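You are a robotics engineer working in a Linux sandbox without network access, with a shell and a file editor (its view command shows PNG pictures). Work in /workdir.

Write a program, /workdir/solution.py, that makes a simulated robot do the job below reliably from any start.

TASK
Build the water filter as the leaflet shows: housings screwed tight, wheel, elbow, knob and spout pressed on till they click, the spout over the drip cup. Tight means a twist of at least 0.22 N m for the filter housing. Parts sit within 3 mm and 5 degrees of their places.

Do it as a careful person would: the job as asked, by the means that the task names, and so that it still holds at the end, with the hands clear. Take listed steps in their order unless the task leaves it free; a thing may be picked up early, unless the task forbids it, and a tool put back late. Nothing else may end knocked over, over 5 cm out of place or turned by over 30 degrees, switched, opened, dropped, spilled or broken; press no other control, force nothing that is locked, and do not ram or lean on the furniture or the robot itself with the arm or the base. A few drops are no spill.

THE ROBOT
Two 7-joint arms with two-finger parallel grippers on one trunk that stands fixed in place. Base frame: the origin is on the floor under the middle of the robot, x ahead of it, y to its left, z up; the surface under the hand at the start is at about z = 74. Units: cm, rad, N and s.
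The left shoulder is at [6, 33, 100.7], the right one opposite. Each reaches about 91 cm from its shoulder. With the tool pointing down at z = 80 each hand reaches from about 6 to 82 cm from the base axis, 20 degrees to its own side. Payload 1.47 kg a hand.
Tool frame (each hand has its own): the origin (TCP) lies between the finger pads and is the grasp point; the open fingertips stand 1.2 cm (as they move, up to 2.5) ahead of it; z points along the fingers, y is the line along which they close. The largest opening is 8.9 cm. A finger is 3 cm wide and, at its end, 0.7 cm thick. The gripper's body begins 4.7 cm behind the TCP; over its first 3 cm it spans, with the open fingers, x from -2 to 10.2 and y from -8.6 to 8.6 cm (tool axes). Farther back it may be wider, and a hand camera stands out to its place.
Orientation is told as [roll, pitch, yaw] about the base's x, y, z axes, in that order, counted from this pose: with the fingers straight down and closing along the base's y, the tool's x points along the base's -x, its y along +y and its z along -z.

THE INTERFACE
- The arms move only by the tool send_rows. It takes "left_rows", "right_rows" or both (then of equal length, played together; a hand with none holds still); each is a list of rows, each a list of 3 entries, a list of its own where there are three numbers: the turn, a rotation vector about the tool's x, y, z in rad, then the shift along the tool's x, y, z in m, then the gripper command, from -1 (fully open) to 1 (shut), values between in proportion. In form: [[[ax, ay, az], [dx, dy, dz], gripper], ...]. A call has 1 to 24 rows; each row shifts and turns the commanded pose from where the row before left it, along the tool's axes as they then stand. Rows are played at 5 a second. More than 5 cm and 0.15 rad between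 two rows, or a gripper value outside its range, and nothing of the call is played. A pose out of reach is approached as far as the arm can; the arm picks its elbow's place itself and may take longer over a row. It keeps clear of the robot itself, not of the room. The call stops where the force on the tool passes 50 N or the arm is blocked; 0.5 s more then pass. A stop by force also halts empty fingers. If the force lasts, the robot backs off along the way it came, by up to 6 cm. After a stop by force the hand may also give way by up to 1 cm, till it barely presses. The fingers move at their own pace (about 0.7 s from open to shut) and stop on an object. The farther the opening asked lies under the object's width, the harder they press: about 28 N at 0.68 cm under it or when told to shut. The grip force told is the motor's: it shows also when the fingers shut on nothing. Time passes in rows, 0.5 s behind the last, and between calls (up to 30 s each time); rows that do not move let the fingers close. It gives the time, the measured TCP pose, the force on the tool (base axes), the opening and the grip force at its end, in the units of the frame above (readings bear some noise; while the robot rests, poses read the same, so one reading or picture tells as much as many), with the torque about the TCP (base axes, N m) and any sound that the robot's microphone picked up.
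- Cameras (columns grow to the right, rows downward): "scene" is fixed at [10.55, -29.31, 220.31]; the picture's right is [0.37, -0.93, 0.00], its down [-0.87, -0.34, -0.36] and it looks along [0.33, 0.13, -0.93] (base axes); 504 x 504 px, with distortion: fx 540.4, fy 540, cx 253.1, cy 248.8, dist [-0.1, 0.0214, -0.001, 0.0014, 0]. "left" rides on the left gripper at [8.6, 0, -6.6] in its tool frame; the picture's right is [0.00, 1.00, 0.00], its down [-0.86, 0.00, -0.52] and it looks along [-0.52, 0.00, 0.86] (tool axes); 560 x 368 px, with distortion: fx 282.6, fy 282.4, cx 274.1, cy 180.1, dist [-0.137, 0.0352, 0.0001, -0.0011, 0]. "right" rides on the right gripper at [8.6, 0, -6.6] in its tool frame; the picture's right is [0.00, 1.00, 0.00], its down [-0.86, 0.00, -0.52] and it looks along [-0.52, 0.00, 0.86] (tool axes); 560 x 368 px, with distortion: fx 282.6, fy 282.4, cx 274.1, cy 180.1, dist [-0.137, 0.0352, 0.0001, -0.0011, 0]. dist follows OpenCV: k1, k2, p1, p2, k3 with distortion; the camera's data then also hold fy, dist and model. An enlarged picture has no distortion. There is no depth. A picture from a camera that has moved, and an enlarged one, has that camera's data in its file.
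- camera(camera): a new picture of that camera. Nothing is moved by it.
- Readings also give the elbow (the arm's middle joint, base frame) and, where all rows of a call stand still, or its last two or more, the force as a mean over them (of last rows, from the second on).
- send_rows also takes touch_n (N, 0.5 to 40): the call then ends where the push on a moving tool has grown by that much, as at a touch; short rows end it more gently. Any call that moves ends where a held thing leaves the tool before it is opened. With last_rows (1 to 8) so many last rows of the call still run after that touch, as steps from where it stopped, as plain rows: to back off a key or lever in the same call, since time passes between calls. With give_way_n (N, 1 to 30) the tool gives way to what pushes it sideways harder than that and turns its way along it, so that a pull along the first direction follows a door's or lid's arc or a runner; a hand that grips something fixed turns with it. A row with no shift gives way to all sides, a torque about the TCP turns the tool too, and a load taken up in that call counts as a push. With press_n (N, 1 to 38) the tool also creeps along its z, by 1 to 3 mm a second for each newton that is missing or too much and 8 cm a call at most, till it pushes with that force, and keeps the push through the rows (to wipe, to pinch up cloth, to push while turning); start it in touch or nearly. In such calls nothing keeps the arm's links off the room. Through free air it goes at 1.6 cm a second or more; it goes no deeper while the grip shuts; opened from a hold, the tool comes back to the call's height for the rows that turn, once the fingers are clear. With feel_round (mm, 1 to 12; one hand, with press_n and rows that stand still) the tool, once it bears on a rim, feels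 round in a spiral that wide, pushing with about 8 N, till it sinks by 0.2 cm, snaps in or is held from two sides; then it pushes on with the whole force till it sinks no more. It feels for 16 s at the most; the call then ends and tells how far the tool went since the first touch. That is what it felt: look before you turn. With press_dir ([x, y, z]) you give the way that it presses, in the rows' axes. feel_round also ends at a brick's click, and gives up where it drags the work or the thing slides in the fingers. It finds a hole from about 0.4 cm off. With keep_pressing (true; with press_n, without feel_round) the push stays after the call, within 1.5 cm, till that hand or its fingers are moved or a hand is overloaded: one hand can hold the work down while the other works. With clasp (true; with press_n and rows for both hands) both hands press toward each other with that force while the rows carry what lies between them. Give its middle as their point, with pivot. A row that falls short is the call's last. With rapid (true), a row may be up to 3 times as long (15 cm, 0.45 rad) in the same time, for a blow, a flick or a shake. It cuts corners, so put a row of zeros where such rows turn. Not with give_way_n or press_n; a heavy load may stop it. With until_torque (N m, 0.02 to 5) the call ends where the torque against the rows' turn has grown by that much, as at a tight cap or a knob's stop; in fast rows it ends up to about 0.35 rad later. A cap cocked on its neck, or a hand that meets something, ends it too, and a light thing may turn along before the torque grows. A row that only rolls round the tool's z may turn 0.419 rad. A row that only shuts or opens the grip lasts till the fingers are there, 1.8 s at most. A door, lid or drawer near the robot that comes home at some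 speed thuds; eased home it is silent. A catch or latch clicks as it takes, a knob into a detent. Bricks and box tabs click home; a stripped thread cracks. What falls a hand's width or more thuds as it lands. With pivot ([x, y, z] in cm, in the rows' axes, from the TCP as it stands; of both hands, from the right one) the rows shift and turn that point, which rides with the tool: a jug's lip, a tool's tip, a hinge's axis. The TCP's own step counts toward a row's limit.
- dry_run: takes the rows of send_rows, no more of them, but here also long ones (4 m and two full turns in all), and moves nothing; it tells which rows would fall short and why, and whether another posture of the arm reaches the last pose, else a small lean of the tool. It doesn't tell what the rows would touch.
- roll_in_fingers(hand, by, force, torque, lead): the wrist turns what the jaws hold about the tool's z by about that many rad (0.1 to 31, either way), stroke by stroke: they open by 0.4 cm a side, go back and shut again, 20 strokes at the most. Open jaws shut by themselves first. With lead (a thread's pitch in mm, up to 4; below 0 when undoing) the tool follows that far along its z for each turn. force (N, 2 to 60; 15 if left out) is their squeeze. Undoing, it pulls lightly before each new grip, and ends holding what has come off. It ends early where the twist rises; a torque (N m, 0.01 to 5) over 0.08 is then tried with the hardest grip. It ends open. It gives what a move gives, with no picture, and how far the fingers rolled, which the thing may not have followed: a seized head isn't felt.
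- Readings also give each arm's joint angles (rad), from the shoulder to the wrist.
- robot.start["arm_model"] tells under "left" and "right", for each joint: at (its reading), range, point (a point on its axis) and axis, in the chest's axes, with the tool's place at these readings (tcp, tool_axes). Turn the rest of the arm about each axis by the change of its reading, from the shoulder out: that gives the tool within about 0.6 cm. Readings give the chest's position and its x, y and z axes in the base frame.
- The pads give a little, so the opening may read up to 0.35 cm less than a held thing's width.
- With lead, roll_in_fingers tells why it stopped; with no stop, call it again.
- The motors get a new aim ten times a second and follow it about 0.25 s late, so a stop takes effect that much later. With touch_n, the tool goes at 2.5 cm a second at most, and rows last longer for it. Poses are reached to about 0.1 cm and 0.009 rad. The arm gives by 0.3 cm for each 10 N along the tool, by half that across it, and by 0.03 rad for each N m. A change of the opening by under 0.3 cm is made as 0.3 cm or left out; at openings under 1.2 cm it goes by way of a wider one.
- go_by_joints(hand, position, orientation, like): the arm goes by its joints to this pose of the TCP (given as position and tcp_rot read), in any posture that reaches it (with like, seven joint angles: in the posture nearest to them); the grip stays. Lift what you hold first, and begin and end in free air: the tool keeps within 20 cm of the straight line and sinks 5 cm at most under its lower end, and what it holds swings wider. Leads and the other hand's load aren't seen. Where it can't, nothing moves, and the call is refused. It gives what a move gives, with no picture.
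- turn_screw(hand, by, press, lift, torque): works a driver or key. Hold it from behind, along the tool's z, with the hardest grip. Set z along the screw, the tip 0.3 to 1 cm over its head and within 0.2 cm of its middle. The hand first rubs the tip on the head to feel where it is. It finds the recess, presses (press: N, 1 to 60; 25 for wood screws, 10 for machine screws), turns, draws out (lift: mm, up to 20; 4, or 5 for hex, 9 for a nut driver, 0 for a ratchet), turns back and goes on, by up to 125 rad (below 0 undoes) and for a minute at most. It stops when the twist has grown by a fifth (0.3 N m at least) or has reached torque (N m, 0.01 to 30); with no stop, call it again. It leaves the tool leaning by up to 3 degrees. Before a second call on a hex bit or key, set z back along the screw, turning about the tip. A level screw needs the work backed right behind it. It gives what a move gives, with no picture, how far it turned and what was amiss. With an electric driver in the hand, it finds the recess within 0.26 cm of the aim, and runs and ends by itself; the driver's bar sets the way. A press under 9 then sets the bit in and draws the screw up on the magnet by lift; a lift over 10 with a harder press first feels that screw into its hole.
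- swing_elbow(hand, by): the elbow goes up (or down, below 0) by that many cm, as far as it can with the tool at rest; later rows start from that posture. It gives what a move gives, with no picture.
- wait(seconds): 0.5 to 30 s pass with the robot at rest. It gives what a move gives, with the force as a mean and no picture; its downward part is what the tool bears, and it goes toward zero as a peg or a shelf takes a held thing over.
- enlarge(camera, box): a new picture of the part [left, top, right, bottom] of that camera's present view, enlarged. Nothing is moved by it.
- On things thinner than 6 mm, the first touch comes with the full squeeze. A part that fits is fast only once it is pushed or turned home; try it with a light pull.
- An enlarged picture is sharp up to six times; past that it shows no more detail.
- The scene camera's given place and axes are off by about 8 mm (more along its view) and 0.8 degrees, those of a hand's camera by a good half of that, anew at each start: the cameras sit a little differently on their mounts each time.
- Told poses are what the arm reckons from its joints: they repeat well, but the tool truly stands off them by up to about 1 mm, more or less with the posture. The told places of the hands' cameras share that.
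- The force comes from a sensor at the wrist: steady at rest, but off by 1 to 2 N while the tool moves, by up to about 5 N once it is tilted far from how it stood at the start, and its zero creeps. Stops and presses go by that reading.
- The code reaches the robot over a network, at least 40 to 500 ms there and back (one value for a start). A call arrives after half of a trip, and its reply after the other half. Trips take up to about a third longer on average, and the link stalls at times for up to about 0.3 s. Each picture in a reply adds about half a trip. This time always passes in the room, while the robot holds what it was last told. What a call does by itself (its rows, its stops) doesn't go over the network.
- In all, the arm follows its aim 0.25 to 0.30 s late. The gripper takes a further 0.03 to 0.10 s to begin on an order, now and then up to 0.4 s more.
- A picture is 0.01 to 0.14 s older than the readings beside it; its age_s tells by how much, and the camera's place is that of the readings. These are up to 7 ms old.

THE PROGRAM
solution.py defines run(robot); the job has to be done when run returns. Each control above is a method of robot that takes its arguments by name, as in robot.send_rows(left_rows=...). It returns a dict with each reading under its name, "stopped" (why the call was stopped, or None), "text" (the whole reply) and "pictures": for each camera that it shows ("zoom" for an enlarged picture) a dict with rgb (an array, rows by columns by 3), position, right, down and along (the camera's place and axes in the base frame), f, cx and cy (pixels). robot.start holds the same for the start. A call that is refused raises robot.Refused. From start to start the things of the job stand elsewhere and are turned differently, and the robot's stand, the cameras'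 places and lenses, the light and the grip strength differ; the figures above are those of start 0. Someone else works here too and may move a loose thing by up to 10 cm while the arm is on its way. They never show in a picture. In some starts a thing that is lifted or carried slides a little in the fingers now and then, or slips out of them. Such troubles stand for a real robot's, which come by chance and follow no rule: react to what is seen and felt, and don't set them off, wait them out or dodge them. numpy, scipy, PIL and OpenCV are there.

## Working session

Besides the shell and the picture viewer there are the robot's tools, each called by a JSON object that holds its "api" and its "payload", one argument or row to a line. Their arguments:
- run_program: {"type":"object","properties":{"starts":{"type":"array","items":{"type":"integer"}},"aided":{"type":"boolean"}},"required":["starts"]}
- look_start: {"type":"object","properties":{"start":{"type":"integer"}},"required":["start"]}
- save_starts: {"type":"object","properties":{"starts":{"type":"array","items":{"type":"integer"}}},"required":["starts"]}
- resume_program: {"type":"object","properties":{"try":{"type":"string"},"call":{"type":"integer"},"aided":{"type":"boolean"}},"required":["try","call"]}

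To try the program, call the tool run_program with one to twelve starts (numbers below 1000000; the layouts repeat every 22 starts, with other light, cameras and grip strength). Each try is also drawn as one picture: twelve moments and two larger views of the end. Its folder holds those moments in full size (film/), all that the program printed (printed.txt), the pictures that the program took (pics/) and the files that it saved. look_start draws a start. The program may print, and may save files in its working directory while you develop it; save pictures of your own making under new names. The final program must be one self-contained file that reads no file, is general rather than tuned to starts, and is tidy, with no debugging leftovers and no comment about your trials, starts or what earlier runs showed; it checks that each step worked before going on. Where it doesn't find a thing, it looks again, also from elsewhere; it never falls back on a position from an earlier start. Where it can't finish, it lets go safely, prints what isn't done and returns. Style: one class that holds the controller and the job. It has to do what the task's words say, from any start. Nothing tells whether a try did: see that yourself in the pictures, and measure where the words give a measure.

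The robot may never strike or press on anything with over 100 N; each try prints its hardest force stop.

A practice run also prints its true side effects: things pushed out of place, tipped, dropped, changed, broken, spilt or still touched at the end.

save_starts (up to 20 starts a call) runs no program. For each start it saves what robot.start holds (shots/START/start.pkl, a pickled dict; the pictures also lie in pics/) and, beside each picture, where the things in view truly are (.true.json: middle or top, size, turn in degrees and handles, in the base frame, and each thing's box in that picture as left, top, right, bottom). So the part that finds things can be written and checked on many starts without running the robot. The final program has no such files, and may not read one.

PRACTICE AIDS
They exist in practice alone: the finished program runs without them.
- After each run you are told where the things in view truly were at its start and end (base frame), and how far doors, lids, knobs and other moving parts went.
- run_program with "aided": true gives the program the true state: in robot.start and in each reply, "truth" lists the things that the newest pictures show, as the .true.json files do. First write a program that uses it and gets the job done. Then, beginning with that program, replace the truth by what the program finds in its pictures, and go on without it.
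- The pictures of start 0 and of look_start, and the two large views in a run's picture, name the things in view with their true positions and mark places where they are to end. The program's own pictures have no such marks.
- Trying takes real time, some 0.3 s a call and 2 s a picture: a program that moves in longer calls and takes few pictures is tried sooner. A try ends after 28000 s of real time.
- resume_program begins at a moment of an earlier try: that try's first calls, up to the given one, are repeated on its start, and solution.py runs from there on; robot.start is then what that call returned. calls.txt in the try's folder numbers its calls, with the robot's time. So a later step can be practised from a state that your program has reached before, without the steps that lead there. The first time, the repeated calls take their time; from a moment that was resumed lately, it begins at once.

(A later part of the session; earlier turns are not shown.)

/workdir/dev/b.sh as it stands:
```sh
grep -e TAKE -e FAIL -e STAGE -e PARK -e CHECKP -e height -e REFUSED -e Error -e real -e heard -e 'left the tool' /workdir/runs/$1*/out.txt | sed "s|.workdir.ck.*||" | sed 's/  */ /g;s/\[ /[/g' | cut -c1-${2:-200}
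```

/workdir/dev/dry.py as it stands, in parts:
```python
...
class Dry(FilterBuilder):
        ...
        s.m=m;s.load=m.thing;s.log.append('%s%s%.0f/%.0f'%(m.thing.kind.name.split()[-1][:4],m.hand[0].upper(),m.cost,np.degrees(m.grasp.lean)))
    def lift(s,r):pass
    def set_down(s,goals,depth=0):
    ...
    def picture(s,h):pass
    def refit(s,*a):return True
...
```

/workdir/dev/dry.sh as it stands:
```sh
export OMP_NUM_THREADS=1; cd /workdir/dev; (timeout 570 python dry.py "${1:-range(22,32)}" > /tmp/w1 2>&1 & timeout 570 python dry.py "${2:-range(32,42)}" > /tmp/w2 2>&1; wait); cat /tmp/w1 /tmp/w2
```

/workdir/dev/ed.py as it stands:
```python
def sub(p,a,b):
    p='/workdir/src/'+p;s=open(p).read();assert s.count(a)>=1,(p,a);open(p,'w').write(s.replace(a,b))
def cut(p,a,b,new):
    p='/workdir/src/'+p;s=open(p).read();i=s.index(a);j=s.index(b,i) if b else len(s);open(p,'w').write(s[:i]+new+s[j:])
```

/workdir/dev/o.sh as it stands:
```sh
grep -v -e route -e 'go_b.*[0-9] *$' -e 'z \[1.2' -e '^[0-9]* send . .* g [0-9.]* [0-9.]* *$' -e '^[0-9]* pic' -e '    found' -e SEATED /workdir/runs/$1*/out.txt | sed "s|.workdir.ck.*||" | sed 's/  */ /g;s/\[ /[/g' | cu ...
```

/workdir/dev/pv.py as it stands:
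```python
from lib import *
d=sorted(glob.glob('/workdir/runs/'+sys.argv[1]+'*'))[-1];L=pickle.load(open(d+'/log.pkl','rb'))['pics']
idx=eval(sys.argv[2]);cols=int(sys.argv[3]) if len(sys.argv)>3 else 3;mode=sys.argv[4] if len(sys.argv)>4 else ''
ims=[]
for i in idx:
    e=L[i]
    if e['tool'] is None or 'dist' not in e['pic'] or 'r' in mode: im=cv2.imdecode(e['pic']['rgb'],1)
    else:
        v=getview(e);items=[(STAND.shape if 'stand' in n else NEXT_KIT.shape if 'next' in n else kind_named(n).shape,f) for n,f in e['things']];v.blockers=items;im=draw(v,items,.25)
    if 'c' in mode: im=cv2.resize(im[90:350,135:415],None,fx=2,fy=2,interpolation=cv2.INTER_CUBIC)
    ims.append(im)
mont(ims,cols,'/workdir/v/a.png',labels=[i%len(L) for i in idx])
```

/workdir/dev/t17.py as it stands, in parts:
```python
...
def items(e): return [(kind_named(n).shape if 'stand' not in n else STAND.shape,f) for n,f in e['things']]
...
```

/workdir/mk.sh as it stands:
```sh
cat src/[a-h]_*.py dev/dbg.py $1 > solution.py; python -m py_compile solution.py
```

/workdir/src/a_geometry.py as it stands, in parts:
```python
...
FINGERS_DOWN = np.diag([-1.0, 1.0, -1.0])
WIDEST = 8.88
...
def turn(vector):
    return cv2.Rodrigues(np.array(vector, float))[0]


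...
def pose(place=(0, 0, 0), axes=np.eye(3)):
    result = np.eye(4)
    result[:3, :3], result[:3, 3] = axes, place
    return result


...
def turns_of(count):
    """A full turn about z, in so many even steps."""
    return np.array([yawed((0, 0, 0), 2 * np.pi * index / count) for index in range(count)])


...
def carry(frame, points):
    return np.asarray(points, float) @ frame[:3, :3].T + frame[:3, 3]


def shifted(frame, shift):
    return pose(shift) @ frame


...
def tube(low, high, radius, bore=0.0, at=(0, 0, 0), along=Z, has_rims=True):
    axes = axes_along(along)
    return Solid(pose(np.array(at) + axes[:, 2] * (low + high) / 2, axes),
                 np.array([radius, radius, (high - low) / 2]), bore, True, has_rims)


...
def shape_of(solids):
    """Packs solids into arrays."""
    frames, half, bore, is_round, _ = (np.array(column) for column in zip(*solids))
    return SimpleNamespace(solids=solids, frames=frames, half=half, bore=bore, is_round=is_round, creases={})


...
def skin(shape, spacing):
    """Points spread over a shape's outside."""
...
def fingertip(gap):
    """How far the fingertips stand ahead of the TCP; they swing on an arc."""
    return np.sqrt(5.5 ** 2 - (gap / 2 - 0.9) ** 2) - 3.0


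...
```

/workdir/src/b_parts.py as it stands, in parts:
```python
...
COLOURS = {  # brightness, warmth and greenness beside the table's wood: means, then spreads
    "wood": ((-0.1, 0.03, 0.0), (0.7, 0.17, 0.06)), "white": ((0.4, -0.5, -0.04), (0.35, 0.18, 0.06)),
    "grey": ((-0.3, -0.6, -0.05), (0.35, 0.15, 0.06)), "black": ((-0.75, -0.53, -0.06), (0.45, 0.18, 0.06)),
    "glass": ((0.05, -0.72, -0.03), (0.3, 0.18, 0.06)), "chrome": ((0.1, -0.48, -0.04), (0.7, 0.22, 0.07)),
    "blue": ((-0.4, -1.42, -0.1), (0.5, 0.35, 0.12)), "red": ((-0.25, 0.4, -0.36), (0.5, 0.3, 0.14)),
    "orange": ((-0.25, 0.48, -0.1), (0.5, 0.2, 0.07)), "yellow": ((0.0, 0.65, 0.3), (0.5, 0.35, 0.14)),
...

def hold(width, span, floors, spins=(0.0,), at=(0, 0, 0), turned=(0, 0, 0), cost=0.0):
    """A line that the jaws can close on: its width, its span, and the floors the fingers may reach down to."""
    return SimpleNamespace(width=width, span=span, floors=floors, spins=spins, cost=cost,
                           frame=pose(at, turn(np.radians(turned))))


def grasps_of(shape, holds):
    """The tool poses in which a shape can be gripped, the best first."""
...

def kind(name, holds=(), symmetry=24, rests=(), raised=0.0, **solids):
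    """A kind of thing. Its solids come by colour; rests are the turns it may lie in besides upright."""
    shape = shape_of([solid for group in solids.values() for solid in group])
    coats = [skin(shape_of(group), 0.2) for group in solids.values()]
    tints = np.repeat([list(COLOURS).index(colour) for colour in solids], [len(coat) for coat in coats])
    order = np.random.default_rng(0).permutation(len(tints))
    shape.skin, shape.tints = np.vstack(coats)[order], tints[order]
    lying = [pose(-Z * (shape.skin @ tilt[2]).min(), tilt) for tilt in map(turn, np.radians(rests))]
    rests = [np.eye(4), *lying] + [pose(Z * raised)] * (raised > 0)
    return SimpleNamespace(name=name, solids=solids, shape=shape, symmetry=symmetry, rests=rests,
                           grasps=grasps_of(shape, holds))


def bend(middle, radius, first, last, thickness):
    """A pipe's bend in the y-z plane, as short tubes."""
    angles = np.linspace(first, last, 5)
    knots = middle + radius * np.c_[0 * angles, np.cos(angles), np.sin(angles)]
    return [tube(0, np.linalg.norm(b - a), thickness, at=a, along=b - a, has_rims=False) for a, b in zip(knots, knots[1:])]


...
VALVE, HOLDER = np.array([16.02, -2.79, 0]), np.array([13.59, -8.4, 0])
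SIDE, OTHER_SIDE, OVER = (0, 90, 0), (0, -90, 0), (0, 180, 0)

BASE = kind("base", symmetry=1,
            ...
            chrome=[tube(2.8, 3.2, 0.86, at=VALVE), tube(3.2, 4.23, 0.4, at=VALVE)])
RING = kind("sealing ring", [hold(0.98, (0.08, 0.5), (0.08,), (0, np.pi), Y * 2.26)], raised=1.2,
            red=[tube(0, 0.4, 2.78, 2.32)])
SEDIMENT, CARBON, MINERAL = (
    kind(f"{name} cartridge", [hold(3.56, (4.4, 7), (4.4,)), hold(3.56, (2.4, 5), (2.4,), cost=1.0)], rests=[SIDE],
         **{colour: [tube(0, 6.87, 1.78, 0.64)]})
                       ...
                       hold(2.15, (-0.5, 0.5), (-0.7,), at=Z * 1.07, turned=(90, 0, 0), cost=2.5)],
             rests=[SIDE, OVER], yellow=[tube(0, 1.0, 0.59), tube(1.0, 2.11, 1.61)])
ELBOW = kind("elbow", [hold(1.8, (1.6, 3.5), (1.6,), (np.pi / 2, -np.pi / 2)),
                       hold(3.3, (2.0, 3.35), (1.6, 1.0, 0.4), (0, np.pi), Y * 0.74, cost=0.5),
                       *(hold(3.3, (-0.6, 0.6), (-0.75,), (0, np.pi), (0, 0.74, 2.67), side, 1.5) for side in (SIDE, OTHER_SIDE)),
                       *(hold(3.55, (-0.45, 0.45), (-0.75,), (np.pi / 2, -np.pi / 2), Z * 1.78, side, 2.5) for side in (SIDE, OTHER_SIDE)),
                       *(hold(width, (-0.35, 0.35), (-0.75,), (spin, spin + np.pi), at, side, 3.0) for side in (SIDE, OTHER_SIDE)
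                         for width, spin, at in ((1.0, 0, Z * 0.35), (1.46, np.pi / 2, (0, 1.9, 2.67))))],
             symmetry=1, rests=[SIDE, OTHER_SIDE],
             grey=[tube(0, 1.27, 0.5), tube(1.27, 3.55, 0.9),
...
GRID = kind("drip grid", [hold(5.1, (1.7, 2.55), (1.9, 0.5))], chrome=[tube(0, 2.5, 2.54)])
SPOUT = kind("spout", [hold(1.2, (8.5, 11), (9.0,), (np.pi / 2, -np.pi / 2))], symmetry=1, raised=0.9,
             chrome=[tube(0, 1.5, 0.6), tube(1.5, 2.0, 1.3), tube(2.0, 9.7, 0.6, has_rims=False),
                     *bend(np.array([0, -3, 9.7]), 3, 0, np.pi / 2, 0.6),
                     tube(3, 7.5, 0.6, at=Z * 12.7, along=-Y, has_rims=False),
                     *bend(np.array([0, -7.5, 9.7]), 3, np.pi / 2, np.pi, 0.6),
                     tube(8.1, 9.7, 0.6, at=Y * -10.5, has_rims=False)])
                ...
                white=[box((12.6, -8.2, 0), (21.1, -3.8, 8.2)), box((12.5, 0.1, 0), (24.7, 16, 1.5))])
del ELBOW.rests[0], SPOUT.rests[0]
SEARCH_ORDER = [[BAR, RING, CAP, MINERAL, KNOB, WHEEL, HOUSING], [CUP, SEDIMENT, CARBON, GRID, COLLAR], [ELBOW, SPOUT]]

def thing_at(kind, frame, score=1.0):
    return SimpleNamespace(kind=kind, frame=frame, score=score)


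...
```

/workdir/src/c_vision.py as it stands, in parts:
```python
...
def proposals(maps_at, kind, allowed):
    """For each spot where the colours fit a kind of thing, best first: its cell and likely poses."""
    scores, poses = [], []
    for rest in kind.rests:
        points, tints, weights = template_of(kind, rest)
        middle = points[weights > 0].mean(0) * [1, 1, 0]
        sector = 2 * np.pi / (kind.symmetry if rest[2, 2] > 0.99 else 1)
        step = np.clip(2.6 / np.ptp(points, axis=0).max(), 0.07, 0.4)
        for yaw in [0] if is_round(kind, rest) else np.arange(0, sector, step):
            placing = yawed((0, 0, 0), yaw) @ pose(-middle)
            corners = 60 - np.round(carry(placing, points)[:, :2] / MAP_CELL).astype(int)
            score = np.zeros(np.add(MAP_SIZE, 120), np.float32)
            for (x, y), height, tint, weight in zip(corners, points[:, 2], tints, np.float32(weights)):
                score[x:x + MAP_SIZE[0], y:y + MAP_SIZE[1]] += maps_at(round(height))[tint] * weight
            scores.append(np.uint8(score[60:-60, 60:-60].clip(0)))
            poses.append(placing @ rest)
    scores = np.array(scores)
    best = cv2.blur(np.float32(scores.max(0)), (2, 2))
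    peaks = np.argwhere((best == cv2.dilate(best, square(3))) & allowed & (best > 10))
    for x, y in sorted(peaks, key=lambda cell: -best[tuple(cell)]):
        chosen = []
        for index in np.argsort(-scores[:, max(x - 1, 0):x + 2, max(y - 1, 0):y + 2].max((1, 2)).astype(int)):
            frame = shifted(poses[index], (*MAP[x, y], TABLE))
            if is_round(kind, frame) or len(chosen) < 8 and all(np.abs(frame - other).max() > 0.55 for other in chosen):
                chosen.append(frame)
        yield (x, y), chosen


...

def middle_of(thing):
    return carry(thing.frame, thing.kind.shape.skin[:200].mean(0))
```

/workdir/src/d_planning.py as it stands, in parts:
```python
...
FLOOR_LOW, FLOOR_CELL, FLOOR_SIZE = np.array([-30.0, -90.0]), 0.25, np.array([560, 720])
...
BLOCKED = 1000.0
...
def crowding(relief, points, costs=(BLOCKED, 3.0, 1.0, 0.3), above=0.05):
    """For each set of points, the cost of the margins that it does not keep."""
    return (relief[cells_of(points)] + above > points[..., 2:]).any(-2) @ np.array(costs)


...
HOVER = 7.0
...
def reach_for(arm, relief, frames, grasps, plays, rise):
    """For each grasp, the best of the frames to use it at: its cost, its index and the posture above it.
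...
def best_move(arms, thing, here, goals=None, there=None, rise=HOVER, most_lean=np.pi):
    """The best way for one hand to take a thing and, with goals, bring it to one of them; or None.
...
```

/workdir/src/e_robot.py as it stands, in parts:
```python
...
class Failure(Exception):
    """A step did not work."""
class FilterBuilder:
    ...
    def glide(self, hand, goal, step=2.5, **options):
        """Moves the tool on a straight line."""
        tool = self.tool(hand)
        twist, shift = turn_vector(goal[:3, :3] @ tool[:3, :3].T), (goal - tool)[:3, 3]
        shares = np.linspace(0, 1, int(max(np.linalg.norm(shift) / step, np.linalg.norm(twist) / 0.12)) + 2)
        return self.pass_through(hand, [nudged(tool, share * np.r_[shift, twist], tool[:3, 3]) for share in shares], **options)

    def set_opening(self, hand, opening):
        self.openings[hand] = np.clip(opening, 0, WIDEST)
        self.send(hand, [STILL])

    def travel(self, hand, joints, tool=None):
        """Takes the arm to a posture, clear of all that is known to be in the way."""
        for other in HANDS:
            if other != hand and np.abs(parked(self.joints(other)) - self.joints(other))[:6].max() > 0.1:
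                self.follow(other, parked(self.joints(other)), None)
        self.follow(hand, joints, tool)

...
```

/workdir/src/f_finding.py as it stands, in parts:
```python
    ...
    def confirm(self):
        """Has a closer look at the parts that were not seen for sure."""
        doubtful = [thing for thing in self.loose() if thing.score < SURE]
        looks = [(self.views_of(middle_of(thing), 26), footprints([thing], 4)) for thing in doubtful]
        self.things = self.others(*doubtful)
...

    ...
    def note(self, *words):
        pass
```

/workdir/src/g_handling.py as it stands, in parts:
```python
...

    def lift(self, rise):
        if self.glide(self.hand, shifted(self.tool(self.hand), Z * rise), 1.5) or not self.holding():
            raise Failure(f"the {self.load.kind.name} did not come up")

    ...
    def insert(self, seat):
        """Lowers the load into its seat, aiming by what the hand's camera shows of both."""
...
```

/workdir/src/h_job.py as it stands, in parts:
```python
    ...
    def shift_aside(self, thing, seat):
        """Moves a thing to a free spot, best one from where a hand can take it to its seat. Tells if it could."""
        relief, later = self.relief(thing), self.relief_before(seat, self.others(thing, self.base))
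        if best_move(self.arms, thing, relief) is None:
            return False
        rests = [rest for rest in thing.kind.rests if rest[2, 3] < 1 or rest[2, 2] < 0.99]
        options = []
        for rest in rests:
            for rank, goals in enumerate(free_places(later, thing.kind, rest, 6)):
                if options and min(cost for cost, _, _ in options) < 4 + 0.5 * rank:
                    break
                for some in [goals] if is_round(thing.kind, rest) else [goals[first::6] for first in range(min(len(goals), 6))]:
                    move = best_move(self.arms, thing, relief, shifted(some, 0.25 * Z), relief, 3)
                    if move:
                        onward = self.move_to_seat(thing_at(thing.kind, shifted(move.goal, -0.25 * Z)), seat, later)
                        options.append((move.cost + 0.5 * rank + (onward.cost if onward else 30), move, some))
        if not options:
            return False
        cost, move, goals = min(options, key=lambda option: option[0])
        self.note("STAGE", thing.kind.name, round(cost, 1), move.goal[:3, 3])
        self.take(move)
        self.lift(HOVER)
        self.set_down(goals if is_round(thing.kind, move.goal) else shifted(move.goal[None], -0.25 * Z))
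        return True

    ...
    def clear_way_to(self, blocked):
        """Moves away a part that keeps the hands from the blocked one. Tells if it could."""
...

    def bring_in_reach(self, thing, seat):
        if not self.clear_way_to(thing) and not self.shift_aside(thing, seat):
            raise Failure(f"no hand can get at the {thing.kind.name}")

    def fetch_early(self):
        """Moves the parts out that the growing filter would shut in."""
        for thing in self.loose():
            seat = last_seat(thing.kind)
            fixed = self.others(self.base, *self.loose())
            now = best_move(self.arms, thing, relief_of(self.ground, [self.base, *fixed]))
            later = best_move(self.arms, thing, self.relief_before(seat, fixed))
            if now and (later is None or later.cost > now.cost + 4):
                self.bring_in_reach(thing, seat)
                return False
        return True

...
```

View /workdir/v/a.png

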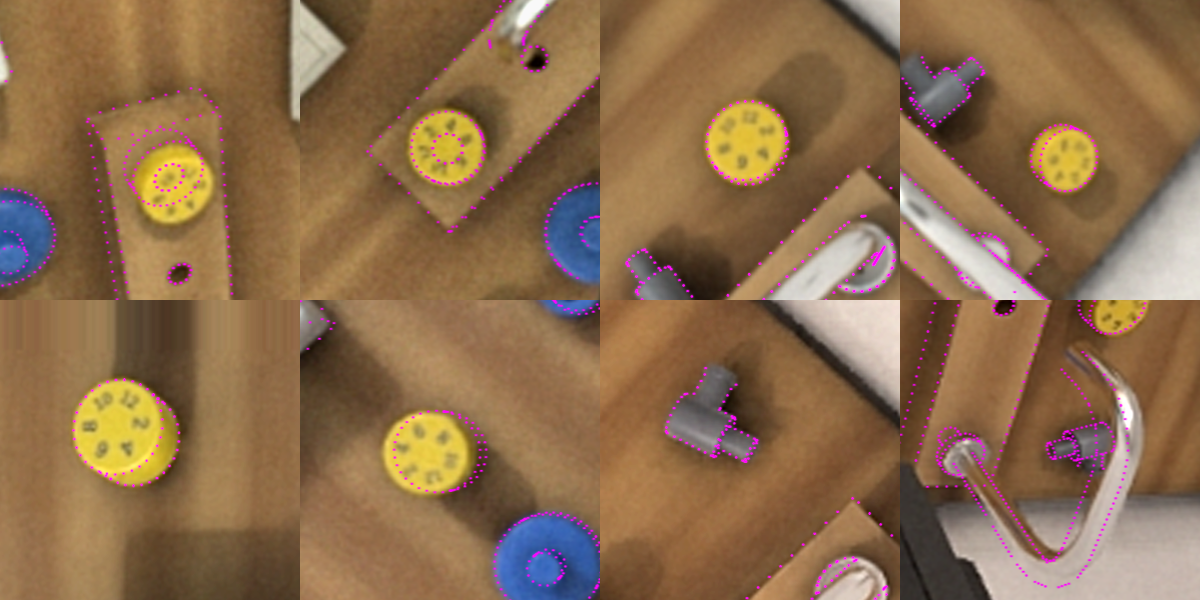

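```bash
cd /workdir/dev; cat > /tmp/e.py <<'E'
import sys; sys.path.insert(0,'/workdir/dev')
from ed import *
cut('b_parts.py','def kind(','def bend','''def kind(name, holds=(), symmetry=24, rests=(UPRIGHT,), raised=(), **solids):
    """A kind of thing, with its solids by colour.

    rests are the turns that it may lie in on the table, raised the heights at which it may stand on a holder.
    """
    shape = shape_of([solid for group in solids.values() for solid in group])
    coats = [skin(shape_of(group), 0.2) for group in solids.values()]
    tints = np.repeat([list(COLOURS).index(colour) for colour in solids], [len(coat) for coat in coats])
    order = np.random.default_rng(0).permutation(len(tints))
    shape.skin, shape.tints = np.vstack(coats)[order], tints[order]
    rests = [pose(-Z * (shape.skin @ tilt[2]).min() * (tilt[2, 2] < 1), tilt) for tilt in map(turn, np.radians(rests))]
    return SimpleNamespace(name=name, solids=solids, shape=shape, symmetry=symmetry, rests=rests,
                           raised=[pose(Z * height) for height in raised], grasps=grasps_of(shape, holds))


def touch(lean):
    """The tool pose in which the shut fingertips bear on a point with their lower edge."""
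    axes = turn(Y * lean) @ FINGERS_DOWN
    return SimpleNamespace(tool=pose(-axes @ (-1.55 * np.sign(lean), 0, fingertip(0)), axes), width=0, cost=abs(lean))


TOUCHES = [touch(lean) for lean in np.radians((0, 20, -20, 40, -40, 55))]


''')
sub('b_parts.py','SIDE, OTHER_SIDE, OVER = (0, 90, 0), (0, -90, 0), (0, 180, 0)\n','')
sub('b_parts.py','\n\ndef hold(','UPRIGHT, SIDE, OTHER_SIDE, OVER = (0, 0, 0), (0, 90, 0), (0, -90, 0), (0, 180, 0)\n\n\ndef hold(')
sub('b_parts.py','raised=1.2','raised=[1.2]')
sub('b_parts.py','rests=[SIDE]','rests=[UPRIGHT, SIDE]')
sub('b_parts.py','rests=[SIDE, OVER], yellow','rests=[UPRIGHT, SIDE, OVER], raised=[1.4], yellow')
sub('b_parts.py','rests=[SIDE, OTHER_SIDE],','rests=[SIDE, OTHER_SIDE], raised=[1.13],')
sub('b_parts.py','raised=0.9','rests=[SIDE, OTHER_SIDE], raised=[0.9]')
sub('b_parts.py','del ELBOW.rests[0], SPOUT.rests[0]\n','')
sub('c_vision.py','for rest in kind.rests:','for rest in kind.rests + kind.raised:')
sub('h_job.py','''        rests = [rest for rest in thing.kind.rests if rest[2, 3] < 1 or rest[2, 2] < 0.99]
        options = []
        for rest in rests:''','''        options = []
        for rest in thing.kind.rests:''')
cut('h_job.py','    def bring_in_reach','    def fetch_early','''    def draw_clear(self, thing):
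        """Draws a thing out of a tight spot with the fingertips on top of it. Tells if it could."""
        relief, points, options = self.relief(thing), carry(thing.frame, thing.kind.shape.skin), []
        top = points[np.argmax(points[:, 2] - 0.1 * np.linalg.norm(points - middle_of(thing), axis=1))]
        spots = pose(top + 0.3 * Z) @ turns_of(24)
        for way, distance in product(turns_of(12)[:, :3, 0], (2.5, 4.5)):
            shift = way * distance
            if any(crowding(relief, points + share * shift + 0.3 * Z, (1, 0, 0, 0)) for share in (0.5, 1)):
                continue
            pick = best_move(self.arms, thing_at(thing.kind, shifted(thing.frame, shift)), relief)
            both_ends = np.maximum(relief, np.roll(relief, -np.round(shift[:2] / FLOOR_CELL).astype(int), (0, 1)))
            for hand, arm in self.arms.items() if pick else ():
                options += [(cost + touch.cost + pick.cost + distance / 2, hand, spots[spot] @ touch.tool, joints, shift)
                            for touch, cost, spot, joints in zip(TOUCHES, *reach_for(arm, both_ends, spots, TOUCHES, (0,), HOVER))]
        cost, hand, tool, joints, shift = min(options, key=lambda option: option[0], default=(BLOCKED,) * 5)
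        if cost < BLOCKED:
            self.note("DRAW", thing.kind.name, round(cost, 1), shift)
            self.drag(thing, hand, tool, joints, shift)
        return cost < BLOCKED

    def bring_in_reach(self, thing, seat):
        if not (self.clear_way_to(thing) or self.shift_aside(thing, seat) or self.draw_clear(thing)):
            raise Failure(f"no hand can get at the {thing.kind.name}")

''')
sub('g_handling.py','    def lift(self','''    def drag(self, thing, hand, tool, joints, shift):
        """Slides a thing over the table, pressing lightly on its top."""
        self.set_opening(hand, 4)
        self.travel(hand, joints)
        seen_at = middle_of(thing)
        if not self.refit(thing, [self.picture(hand)]):
            raise Failure(f"the {thing.kind.name} is not where it was")
        tool = shifted(tool, middle_of(thing) - seen_at)
        self.set_opening(hand, 0)
        self.glide(hand, shifted(tool, 2 * Z), touch_n=8)
        self.glide(hand, shifted(tool, -0.7 * Z), 0.15, touch_n=2)
        self.glide(hand, shifted(self.tool(hand), shift), 0.3, press_n=3, press_dir=(-Z @ tool[:3, :3]).tolist())
        self.glide(hand, shifted(self.tool(hand), HOVER * Z))
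        self.set_opening(hand, WIDEST)
        thing.frame, thing.score = shifted(thing.frame, shift), 0
        self.confirm()

    def lift(self''')
E
python /tmp/e.py; python - <<'E'
p='/workdir/dev/dry.py';s=open(p).read()
s=s.replace("    def lift(s,r)","    def drag(s,t,h,tool,j,sh):t.frame=shifted(t.frame,sh);s.log.append('DRAG%s'%sh[:2].round(1))\n    def lift(s,r)")
open(p,'w').write(s)
E
export OMP_NUM_THREADS=1; (python mkworld.py "range(22,32)" > /tmp/w1 2>&1 & python mkworld.py "range(32,42)" > /tmp/w2 2>&1; wait); cat /tmp/w1 /tmp/w2 | sed 's/kit.*//' | grep -v -e 'lack \[\] unsure \[\] wrong \[\]' -e "unsure \[('elbow', 0.4.)\] wrong \[\]"; sh dry.sh "[28,33]" "[40,22]"
```

```text
23 lack [] unsure [('elbow', 0.38)] wrong [] 
31 lack [] unsure [('elbow', 0.37)] wrong [] 
40 lack [] unsure [('cartridge cap', 0.5), ('elbow', 0.48)] wrong [] 
28 17s barL1/15>(39,-13) housL4/60 housL8/105>(49,3) FAIL no hand can get at the elbow
33 13s housL3/45 housL3/45 housL6/120>(43,-5) elboL3/90 elboR2/15
40 18s cartL3/45 capR9/60 housL9/90 DRAG[0.  2.5] elboR4/90>(46,-1) elboR4/75 elboL3/30
22 12s barL3/30>(38,4) cartL2/45 housL6/75 elboR5/75 elboL3/30 gridR2/30>(44,0)
```

```bash
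cd /workdir/dev; cat > /tmp/e.py <<'E'
import sys; sys.path.insert(0,'/workdir/dev')
from ed import *
cut('b_parts.py','    return SimpleNamespace(tool=pose(-axes @','def bend','''    return SimpleNamespace(tool=pose(-axes @ (-1.55 * np.sign(lean), 0, fingertip(0)), axes), width=0, lean=abs(lean), cost=abs(lean))


''')
sub('b_parts.py','SEARCH_ORDER =','''SPOT = kind("spot for the fingertips", grey=[tube(0, 0.1, 0.1)])
SPOT.grasps = [touch(lean) for lean in np.radians((0, 20, -20, 40, -40, 55))]
SEARCH_ORDER =''')
sub('c_vision.py','def middle_of','''def spot_on(thing):
    """The spot just over the top of a thing."""
    points = carry(thing.frame, thing.kind.shape.skin)
    top = points[np.argmax(points[:, 2] - 0.1 * np.linalg.norm(points - middle_of(thing), axis=1))]
    return thing_at(SPOT, pose(top + 0.3 * Z))


def middle_of''')
cut('h_job.py','    def draw_clear','    def fetch_early','''    def draw_clear(self, thing):
        """Draws a thing out of a tight spot with the fingertips on top of it. Tells if it could."""
        relief, points, options = self.relief(thing), carry(thing.frame, thing.kind.shape.skin), []
        for way, distance in product(turns_of(12)[:, :3, 0], (2.5, 4.5)):
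            shift = way * distance
            if any(crowding(relief, points + share * shift + 0.3 * Z, (1, 0, 0, 0)) for share in (0.5, 1)):
                continue
            both_ends = np.maximum(relief, np.roll(relief, -np.round(shift[:2] / FLOOR_CELL).astype(int), (0, 1)))
            move = best_move(self.arms, spot_on(thing), both_ends)
            pick = move and best_move(self.arms, thing_at(thing.kind, shifted(thing.frame, shift)), relief)
            if pick:
                options.append((move.cost + pick.cost + distance / 2, move, shift))
        if options:
            cost, move, shift = min(options, key=lambda option: option[0])
            self.note("DRAW", thing.kind.name, round(cost, 1), shift)
            self.drag(thing, move, shift)
        return bool(options)

    def bring_in_reach(self, thing, seat):
        if not (self.clear_way_to(thing) or self.shift_aside(thing, seat)
                or self.clear_way_to(spot_on(thing)) or self.draw_clear(thing)):
            raise Failure(f"no hand can get at the {thing.kind.name}")

''')
sub('g_handling.py','''    def drag(self, thing, hand, tool, joints, shift):
        """Slides a thing over the table, pressing lightly on its top."""
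        self.set_opening(hand, 4)
        self.travel(hand, joints)
        seen_at = middle_of(thing)
''','''    def drag(self, thing, move, shift):
        """Slides a thing over the table, pressing lightly on its top."""
        hand, tool, seen_at = move.hand, move.frame @ move.grasp.tool, middle_of(thing)
        self.set_opening(hand, 4)
        self.travel(hand, move.joints)
''')
E
python /tmp/e.py; sed -i 's/def drag(s,t,h,tool,j,sh)/def drag(s,t,m,sh)/' dry.py; sh dry.sh "[28]" "[40]"
```

```text
28 30s barL1/15>(39,-13) housL4/60 housL8/105>(49,3) spouR2/15>(71,-43) DRAG[ 3.9 -2.3] elboR3/90>(45,2) elboR5/75 elboL2/15 cupR4/60 gridR1/15>(44,0)
40 17s cartL3/45 capR9/60 housL9/90 DRAG[2.5 0. ] elboR4/90>(46,-1) elboR4/75 elboL3/30
```

```bash
cd /workdir; rm -f ck/*; sh mk.sh dev/x0.py
```

```text
(no output)
```

{"api": "run_program", "payload": {
  "starts": [25,30],
  "aided": true
}}

```text
start 25: the program ran to its end; ended at 311 s after 179 calls; force stops 0; side effects: none; picture: runs/028_start25/film.png
truly, at the start (base frame, cm): water filter base middle [61.4, -3.5, 76.4], turned -90.0 degrees; sealing ring middle [54.4, 35.5, 75.4], turned 90.0 degrees; sediment cartridge middle [83.6, 21.8, 77.5], turned -102.0 degrees; cartridge cap middle [47.4, -4.4, 75.1], turned 124.0 degrees; sealing ring middle [54.4, 28.0, 75.4], turned 90.0 degrees; carbon cartridge middle [37.7, 8.1, 77.5], turned 68.0 degrees; cartridge cap middle [53.1, -26.7, 75.1], turned -171.0 degrees; sealing ring middle [54.4, 20.5, 75.4], turned 90.0 degrees; mineral cartridge middle [61.6, 28.0, 77.5], turned 55.0 degrees; cartridge cap middle [37.9, -29.4, 75.1], turned 109.0 degrees; top bar middle [74.6, -8.7, 75.4], turned -98.0 degrees; spout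 collar middle [47.6, -16.8, 75.0], turned -6.0 degrees; drip cup middle [38.7, -10.9, 75.1], turned 10.0 degrees; drip grid middle [45.7, -42.9, 75.3], turned -75.0 degrees; filter housing middle [72.0, 28.3, 76.7], turned -57.0 degrees; filter housing middle [43.2, 31.3, 76.7], turned -134.0 degrees
truly, at the end (base frame, cm): water filter base middle [61.4, -3.5, 76.4], turned -90.0 degrees; sealing ring middle [65.5, -1.0, 77.0], turned 64.0 degrees; sediment cartridge middle [83.6, 21.8, 77.5], turned -102.0 degrees; cartridge cap middle [47.4, -4.4, 75.1], turned 124.0 degrees; sealing ring middle [65.5, 7.3, 77.0], turned 46.0 degrees; carbon cartridge middle [37.7, 8.1, 77.5], turned 68.0 degrees; cartridge cap middle [53.1, -26.7, 75.1], turned -171.0 degrees; sealing ring middle [65.6, -9.2, 77.0], turned 104.0 degrees; mineral cartridge middle [61.6, 28.0, 77.5], turned 55.0 degrees; cartridge cap middle [37.9, -29.4, 75.1], turned 109.0 degrees; top bar middle [73.9, -16.1, 75.4], turned -98.0 degrees; spout collar middle [47.6, -16.8, 75.0], turned -6.0 degrees; drip cup middle [38.7, -10.9, 75.1], turned 10.0 degrees; drip grid middle [45.7, -42.9, 75.3], turned -75.0 degrees; filter housing middle [72.0, 28.3, 76.7], turned -57.0 degrees; filter housing middle [43.2, 31.3, 76.7], turned -134.0 degrees
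Trying again: the fingers did not close on the top bar.
Trying again: the sealing ring does not lie flat round its collar.
Trying again: a sealing ring is missing.
Trying again: a sealing ring is missing.
ll last):
  File "solution.py", line 1832, in run
    try: main(s)
         ~~~~^^^
  File "solution.py", line 1836, in main
    if not s.resumed: return s.build()
                             ~~~~~~~^^
  File "solution.py", line 1748, in build
    self.persist(self.advance, seat)
    ~~~~~~~~~~~~^^^^^^^^^^^^^^^^^^^^
  File "solution.py", line 1738, in persist
    self.note("FAILURE", failure)
    ~~~~~~~~~^^^^^^^^^^^^^^^^^^^^
  File "solution.py", line 1808, in note
    if s.fails > MAXFAIL: raise SystemError('enough')
                          ^^^^^^^^^^^^^^^^^^^^^^^^^^^
SystemError: enough

start 30: the program ran to its end; ended at 281 s after 182 calls; force stops 0; side effects: none; picture: runs/028_start30/film.png
truly, at the start (base frame, cm): water filter base middle [51.7, 0.5, 76.4], turned -1.0 degrees; sealing ring middle [51.0, 37.9, 75.4], turned 102.0 degrees; sediment cartridge middle [87.4, 35.4, 77.5], turned -33.0 degrees; cartridge cap middle [56.6, -38.4, 75.1], turned 8.0 degrees; sealing ring middle [52.7, 30.5, 75.4], turned 102.0 degrees; carbon cartridge middle [64.1, 20.7, 77.5], turned -116.0 degrees; cartridge cap middle [83.1, -33.7, 75.1], turned 87.0 degrees; sealing ring middle [54.3, 23.2, 75.4], turned 102.0 degrees; mineral cartridge middle [61.6, 14.6, 77.5], turned -112.0 degrees; cartridge cap middle [38.3, -41.9, 75.1], turned -94.0 degrees; top bar middle [73.4, -1.3, 75.4], turned -91.0 degrees; spout collar middle [58.6, -15.3, 75.0], turned 12.0 degrees; drip cup middle [91.2, -31.6, 75.1], turned 79.0 degrees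; drip grid middle [46.6, -20.8, 75.3], turned -127.0 degrees; filter housing middle [39.4, 24.9, 76.7], turned 141.0 degrees; filter housing middle [63.1, 35.0, 76.7], turned -111.0 degrees
truly, at the end (base frame, cm): water filter base middle [51.7, 0.5, 76.4], turned -1.0 degrees; sealing ring middle [41.0, 4.9, 77.0], turned 101.0 degrees; sediment cartridge middle [87.4, 35.4, 77.5], turned -33.0 degrees; cartridge cap middle [56.6, -38.4, 75.1], turned 8.0 degrees; sealing ring middle [49.4, 4.7, 77.5], turned 103.0 degrees; carbon cartridge middle [64.1, 20.7, 77.5], turned -116.0 degrees; cartridge cap middle [83.1, -33.7, 75.1], turned 87.0 degrees; sealing ring middle [49.3, 4.6, 77.0], turned 106.0 degrees; mineral cartridge middle [61.6, 14.6, 77.5], turned -112.0 degrees; cartridge cap middle [38.3, -41.9, 75.1], turned -94.0 degrees; top bar middle [73.4, -1.3, 75.4], turned -91.0 degrees; spout collar middle [58.6, -15.3, 75.0], turned 12.0 degrees; drip cup middle [91.2, -31.6, 75.1], turned 79.0 degrees; drip grid middle [46.6, -20.8, 75.3], turned -127.0 degrees; filter housing middle [39.4, 24.9, 76.7], turned 141.0 degrees; filter housing middle [63.1, 35.0, 76.7], turned -111.0 degrees
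Trying again: the sealing ring does not lie flat round its collar.
Trying again: the sealing ring does not lie flat round its collar.
Trying again: the fingers did not close on the sealing ring.
Trying again: a sealing ring is missing.
ll last):
  File "solution.py", line 1832, in run
    try: main(s)
         ~~~~^^^
  File "solution.py", line 1836, in main
    if not s.resumed: return s.build()
                             ~~~~~~~^^
  File "solution.py", line 1748, in build
    self.persist(self.advance, seat)
    ~~~~~~~~~~~~^^^^^^^^^^^^^^^^^^^^
  File "solution.py", line 1738, in persist
    self.note("FAILURE", failure)
    ~~~~~~~~~^^^^^^^^^^^^^^^^^^^^
  File "solution.py", line 1808, in note
    if s.fails > MAXFAIL: raise SystemError('enough')
                          ^^^^^^^^^^^^^^^^^^^^^^^^^^^
SystemError: enough
```

```bash
cd /workdir; sh dev/o.sh 028_start25 | grep -v -e 'refit' | head -70; sh dev/b.sh 028_start30
```

```text
 ROUTE left 6832
 ROUTE right 4360
 lenses [-0.43 0.51 0.4 -0.08 0.16 -0.01] [0.6 0.54 -0.18 -0.17 -0.13 0.06]
 lenses [-0.49 0.55 0.4 -0.06 0.18 -0. ] [0.62 0.52 -0.17 -0.18 -0.14 0.05]
 SURVEYED
 CHECKPOINT SURVEYED call 45 t 88.5 
 STAGE top bar 1.6 [44.8 3.88 74.25]
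 TAKE top bar right cost 1.0 lean 15 w 2.56 [74.71 -8.59 74. ]
 FAILURE the fingers did not close on the top bar
 TAKE sealing ring left cost 0.1 lean 0 w 0.98 [54.43 28.07 75.2 ]
 load [-0.02 -0.03 -0.03] [0. 0.01 0. ] 0.68
 load [0.04 -0.02 -0.26] [0.04 -0.04 -0. ] 0.77
 off [0. -0.03 -3.21]
 load [-0.03 -0. 0.02] [0. 0. 0.] 0.73
 load [-0.04 -0.01 0.05] [0.01 0. 0. ] 0.75
 off [-0.06 -0.06 -0.63]
 height [-0.01 -0.07 0.09]
79 send l {'touch_n': 4} p [65.65 7.32 79.6 ] F [-0.3 0.4 0.9] M [-0.02 0.01 0. ] g 4.92 0.0 stopped in row 12 (left hand): TOUCH
 height of ring 0.022926947634701378
 TRUE sealing ring [-10.8 0.55 3. ] z [2.8 3.3] tilt 0 yaw 136.0 size [5.5, 5.5, 0.5] base [61.4, -3.5, 76.4] -90.0
 CHECKPOINT sealing ring call 82 t 157.2 
 TAKE sealing ring left cost 0.1 lean 0 w 0.98 [54.42 35.63 75.2 ]
 load [-0.07 -0.01 -0.04] [0. -0. 0.] 0.61
 load [-0.05 -0. -0.06] [0. -0. 0.] 0.59
 off [-0.1 0.03 -2.95]
 load [0.02 -0.01 -0.01] [0. 0. -0.] 0.66
 load [0.02 -0. -0.01] [0. 0.01 -0. ] 0.67
 off [0.03 -0.06 -0.65]
 height [0.02 -0.04 -0.02]
100 send l {'touch_n': 4} p [65.62 -0.97 79.6 ] F [-0.4 0.2 0.8] M [-0.02 -0.05 0.01] g 4.88 0.0 stopped in row 12 (left hand): TOUCH
 height of ring 0.022926947634701378
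 TRUE sealing ring [-2.5 0.55 3. ] z [2.8 3.3] tilt 0 yaw 154.0 size [5.5, 5.5, 0.5] base [61.4, -3.5, 76.4] -90.0
 TRUE sealing ring [-10.8 0.55 3. ] z [2.8 3.3] tilt 0 yaw 136.0 size [5.5, 5.5, 0.5] base [61.4, -3.5, 76.4] -90.0
 CHECKPOINT sealing ring call 103 t 187.2 
 TAKE sealing ring left cost 0.1 lean 0 w 0.98 [54.47 20.6 75.2 ]
 load [-0.07 -0.04 -0.09] [0.01 -0.01 0. ] 0.78
 load [-0. -0.01 -0.17] [0.01 0. 0. ] 0.72
 off [-0.06 0.01 -3.02]
 load [0.04 -0. 0.01] [-0. 0. 0.] 0.78
 load [0.04 -0. 0.01] [0. 0.01 -0. ] 0.78
 off [0. -0. -0.62]
 height [-0.01 0. -0.01]
121 send l {'touch_n': 6} p [64.85 -8.54 82.66] F [-0.1 0.4 -0.3] M [-0.04 -0.02 0.01] g 4.88 0.0 left hand out of reach, approached as far as the arm can: row 1 (row 1: the arm is stretched; short by 1.0 cm and 0.0 rad)
122 send l {'touch_n': 4} p [65.1 -8.89 80.67] F [-0.4 0.3 2.8] M [-0.01 -0.03 0.01] g 4.92 0.1 left hand out of reach, approached as far as the arm can: row 9 (row 9: the arm is stretched; short by 0.4 cm and 0.0 rad)
 height of ring 1.0929269476347088
123 send l p [65.06 -8.85 81.56] F [0.1 0.1 0.2] M [-0.01 0. -0.01] g 4.88 0.1 left hand out of reach, approached as far as the arm can: row 1 (row 1: the arm is stretched; short by 0.9 cm and 0.0 rad)
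 FAILURE the sealing ring does not lie flat round its collar
124 send l {'touch_n': 15} p [64.89 -8.76 83.68] F [-0.4 0.5 0.1] M [-0.07 -0.08 0.01] g 4.88 0.0 left hand out of reach, approached as far as the arm can: row 2 (row 2: the arm is stretched; short by 0.7 cm and 0.0 rad)
 FAILURE a sealing ring is missing
 FAILURE a sealing ring is missing
Traceback (most recent call last):
 File "solution.py", line 1734, in persist
 if step(*arguments):
 ~~~~^^^^^^^^^^^^
 File "solution.py", line 1682, in advance
 raise Failure(f"a {seat.kind.name} is missing")
<run_path>.Failure: a sealing ring is missing

During handling of the above exception, another exception occurred:

Traceback (most recent call last):
 File "solution.py", line 1832, in run
 try: main(s)
 ~~~~^^^
 File "solution.py", line 1836, in main
 if not s.resumed: return s.build()
 ~~~~~~~^^
 File "solution.py", line 1748, in build
 self.persist(self.advance, seat)
 ~~~~~~~~~~~~^^^^^^^^^^^^^^^^^^^^
SystemError: enough
 real 131 s, cpu 30 s, sim 281 s
```

```bash
cd /workdir; awk '/CHECKPOINT sealing/{f=1} f' runs/028_start30/out.txt | grep -v -e route -e refit | sed 's/  */ /g;s/\[ /[/g' | cut -c1-170 | head -38; cd dev; python pv.py 028_start30 "range(17,27)" 4 rc
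```

```text
 CHECKPOINT sealing ring call 60 t 96.3 /workdir/ck/41_5_87_36_-30_105_96.gz
 TAKE sealing ring left cost 0.1 lean 0 w 0.98 [54.15 23.13 75.2 ]
61 send l p [40.96 4.88 86.55] F [-0.3 0.1 0. ] M [-0.01 -0.04 0. ] g 3.39 0.1 
62 go_b l p [51.98 23.78 84.76] F [0. -0.1 -0.1] M [0.02 -0.01 -0.01] g 3.39 0.1 
63 pic 20 left
64 send l {'touch_n': 12} p [52.04 23.66 81.24] F [-0.1 0.2 -0.1] M [-0.04 -0.01 0.01] g 3.39 0.1 
65 send l {'touch_n': 6} p [52.17 23.67 77.76] F [0.1 -0.2 -0.1] M [0.03 0.02 0. ] g 3.39 0.1 
66 send l p [52.16 23.66 77.77] F [0. -0.1 0.3] M [0.01 0. 0. ] g 0.99 27.6 
67 send l p [52.11 23.7 84.82] F [0.2 0. -0.3] M [0.02 0.04 0.01] g 0.99 27.8 
68 go_b l p [47.09 5.36 83.97] F [-0.1 0. -0.3] M [0. -0.02 0. ] g 0.99 27.5 
69 pic 21 left
 load [0.01 -0.01 -0.01] [-0. 0.01 -0. ] 0.66
 load [0.08 -0.02 -0.26] [0.04 -0.03 -0. ] 0.86
 off [-0.03 -0.04 -3.21]
70 send l {'touch_n': 8} p [47.17 5.2 81.43] F [0. 0.2 -0.2] M [-0.03 0. 0. ] g 0.99 28.0 
71 pic 22 left
 load [-0.04 0.01 0. ] [0. 0. 0.] 0.73
 load [-0.06 0. 0.02] [0.01 0. 0. ] 0.76
 off [-0.01 0.18 -0.57]
72 send l {'touch_n': 8} p [47.14 5.44 81.54] F [-0.1 0.1 -0.2] M [-0.02 -0.02 0. ] g 0.99 28.3 
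73 send l {'touch_n': 5} p [47.23 5.33 80.93] F [0.2 -0.2 0.3] M [-0.01 0.01 0. ] g 0.99 28.1 stopped in row 4 (left hand): TOUCH
 height [0.06 -0.04 0.06]
74 send l p [47.18 5.34 80.94] F [0.2 0. 0. ] M [0. 0.03 0. ] g 1.47 0.1 
75 send l p [47.33 5.4 82.95] F [0.4 -0.2 -0.2] M [0.03 0.06 -0.01] g 1.47 0.1 
76 send l p [47.28 5.44 82.96] F [0.2 -0.1 0. ] M [0.01 0.03 -0.01] g 4.86 0.0 
77 send l {'touch_n': 6} p [49.18 4.6 82.56] F [-0.3 -0.1 -0.2] M [0.01 -0.04 0.01] g 4.86 0.1 
78 send l {'touch_n': 4} p [49.17 4.63 80.42] F [0. 0. -0.2] M [0. 0. 0.] g 4.86 0.1 stopped in row 10 (left hand): TOUCH
 height of ring 0.8429269476347088
79 send l p [49.26 4.83 86.61] F [0.2 -0.1 -0.2] M [0.01 0.03 0. ] g 4.86 0.0 
 FAILURE the sealing ring does not lie flat round its collar
80 send l {'touch_n': 15} p [49.28 4.79 93.55] F [-0.2 -0.1 -0.2] M [0.01 -0.03 0. ] g 4.86 0.1 
81 go_b l p [49.22 1.06 98.57] F [-0.8 -0.3 -0.1] M [0.01 -0.08 0.01] g 4.86 0.0 
82 pic 23 left
83 go_b l p [51.84 7.46 98.53] F [0.1 0.4 -0.5] M [-0.05 0.02 0. ] g 4.86 0.1 
84 pic 24 left
 found sealing ring
85 go_b l p [49.83 5.46 95.75] F [-0.3 -0.4 0.1] M [0.04 -0.03 0. ] g 4.86 0.1 
86 pic 25 left
```

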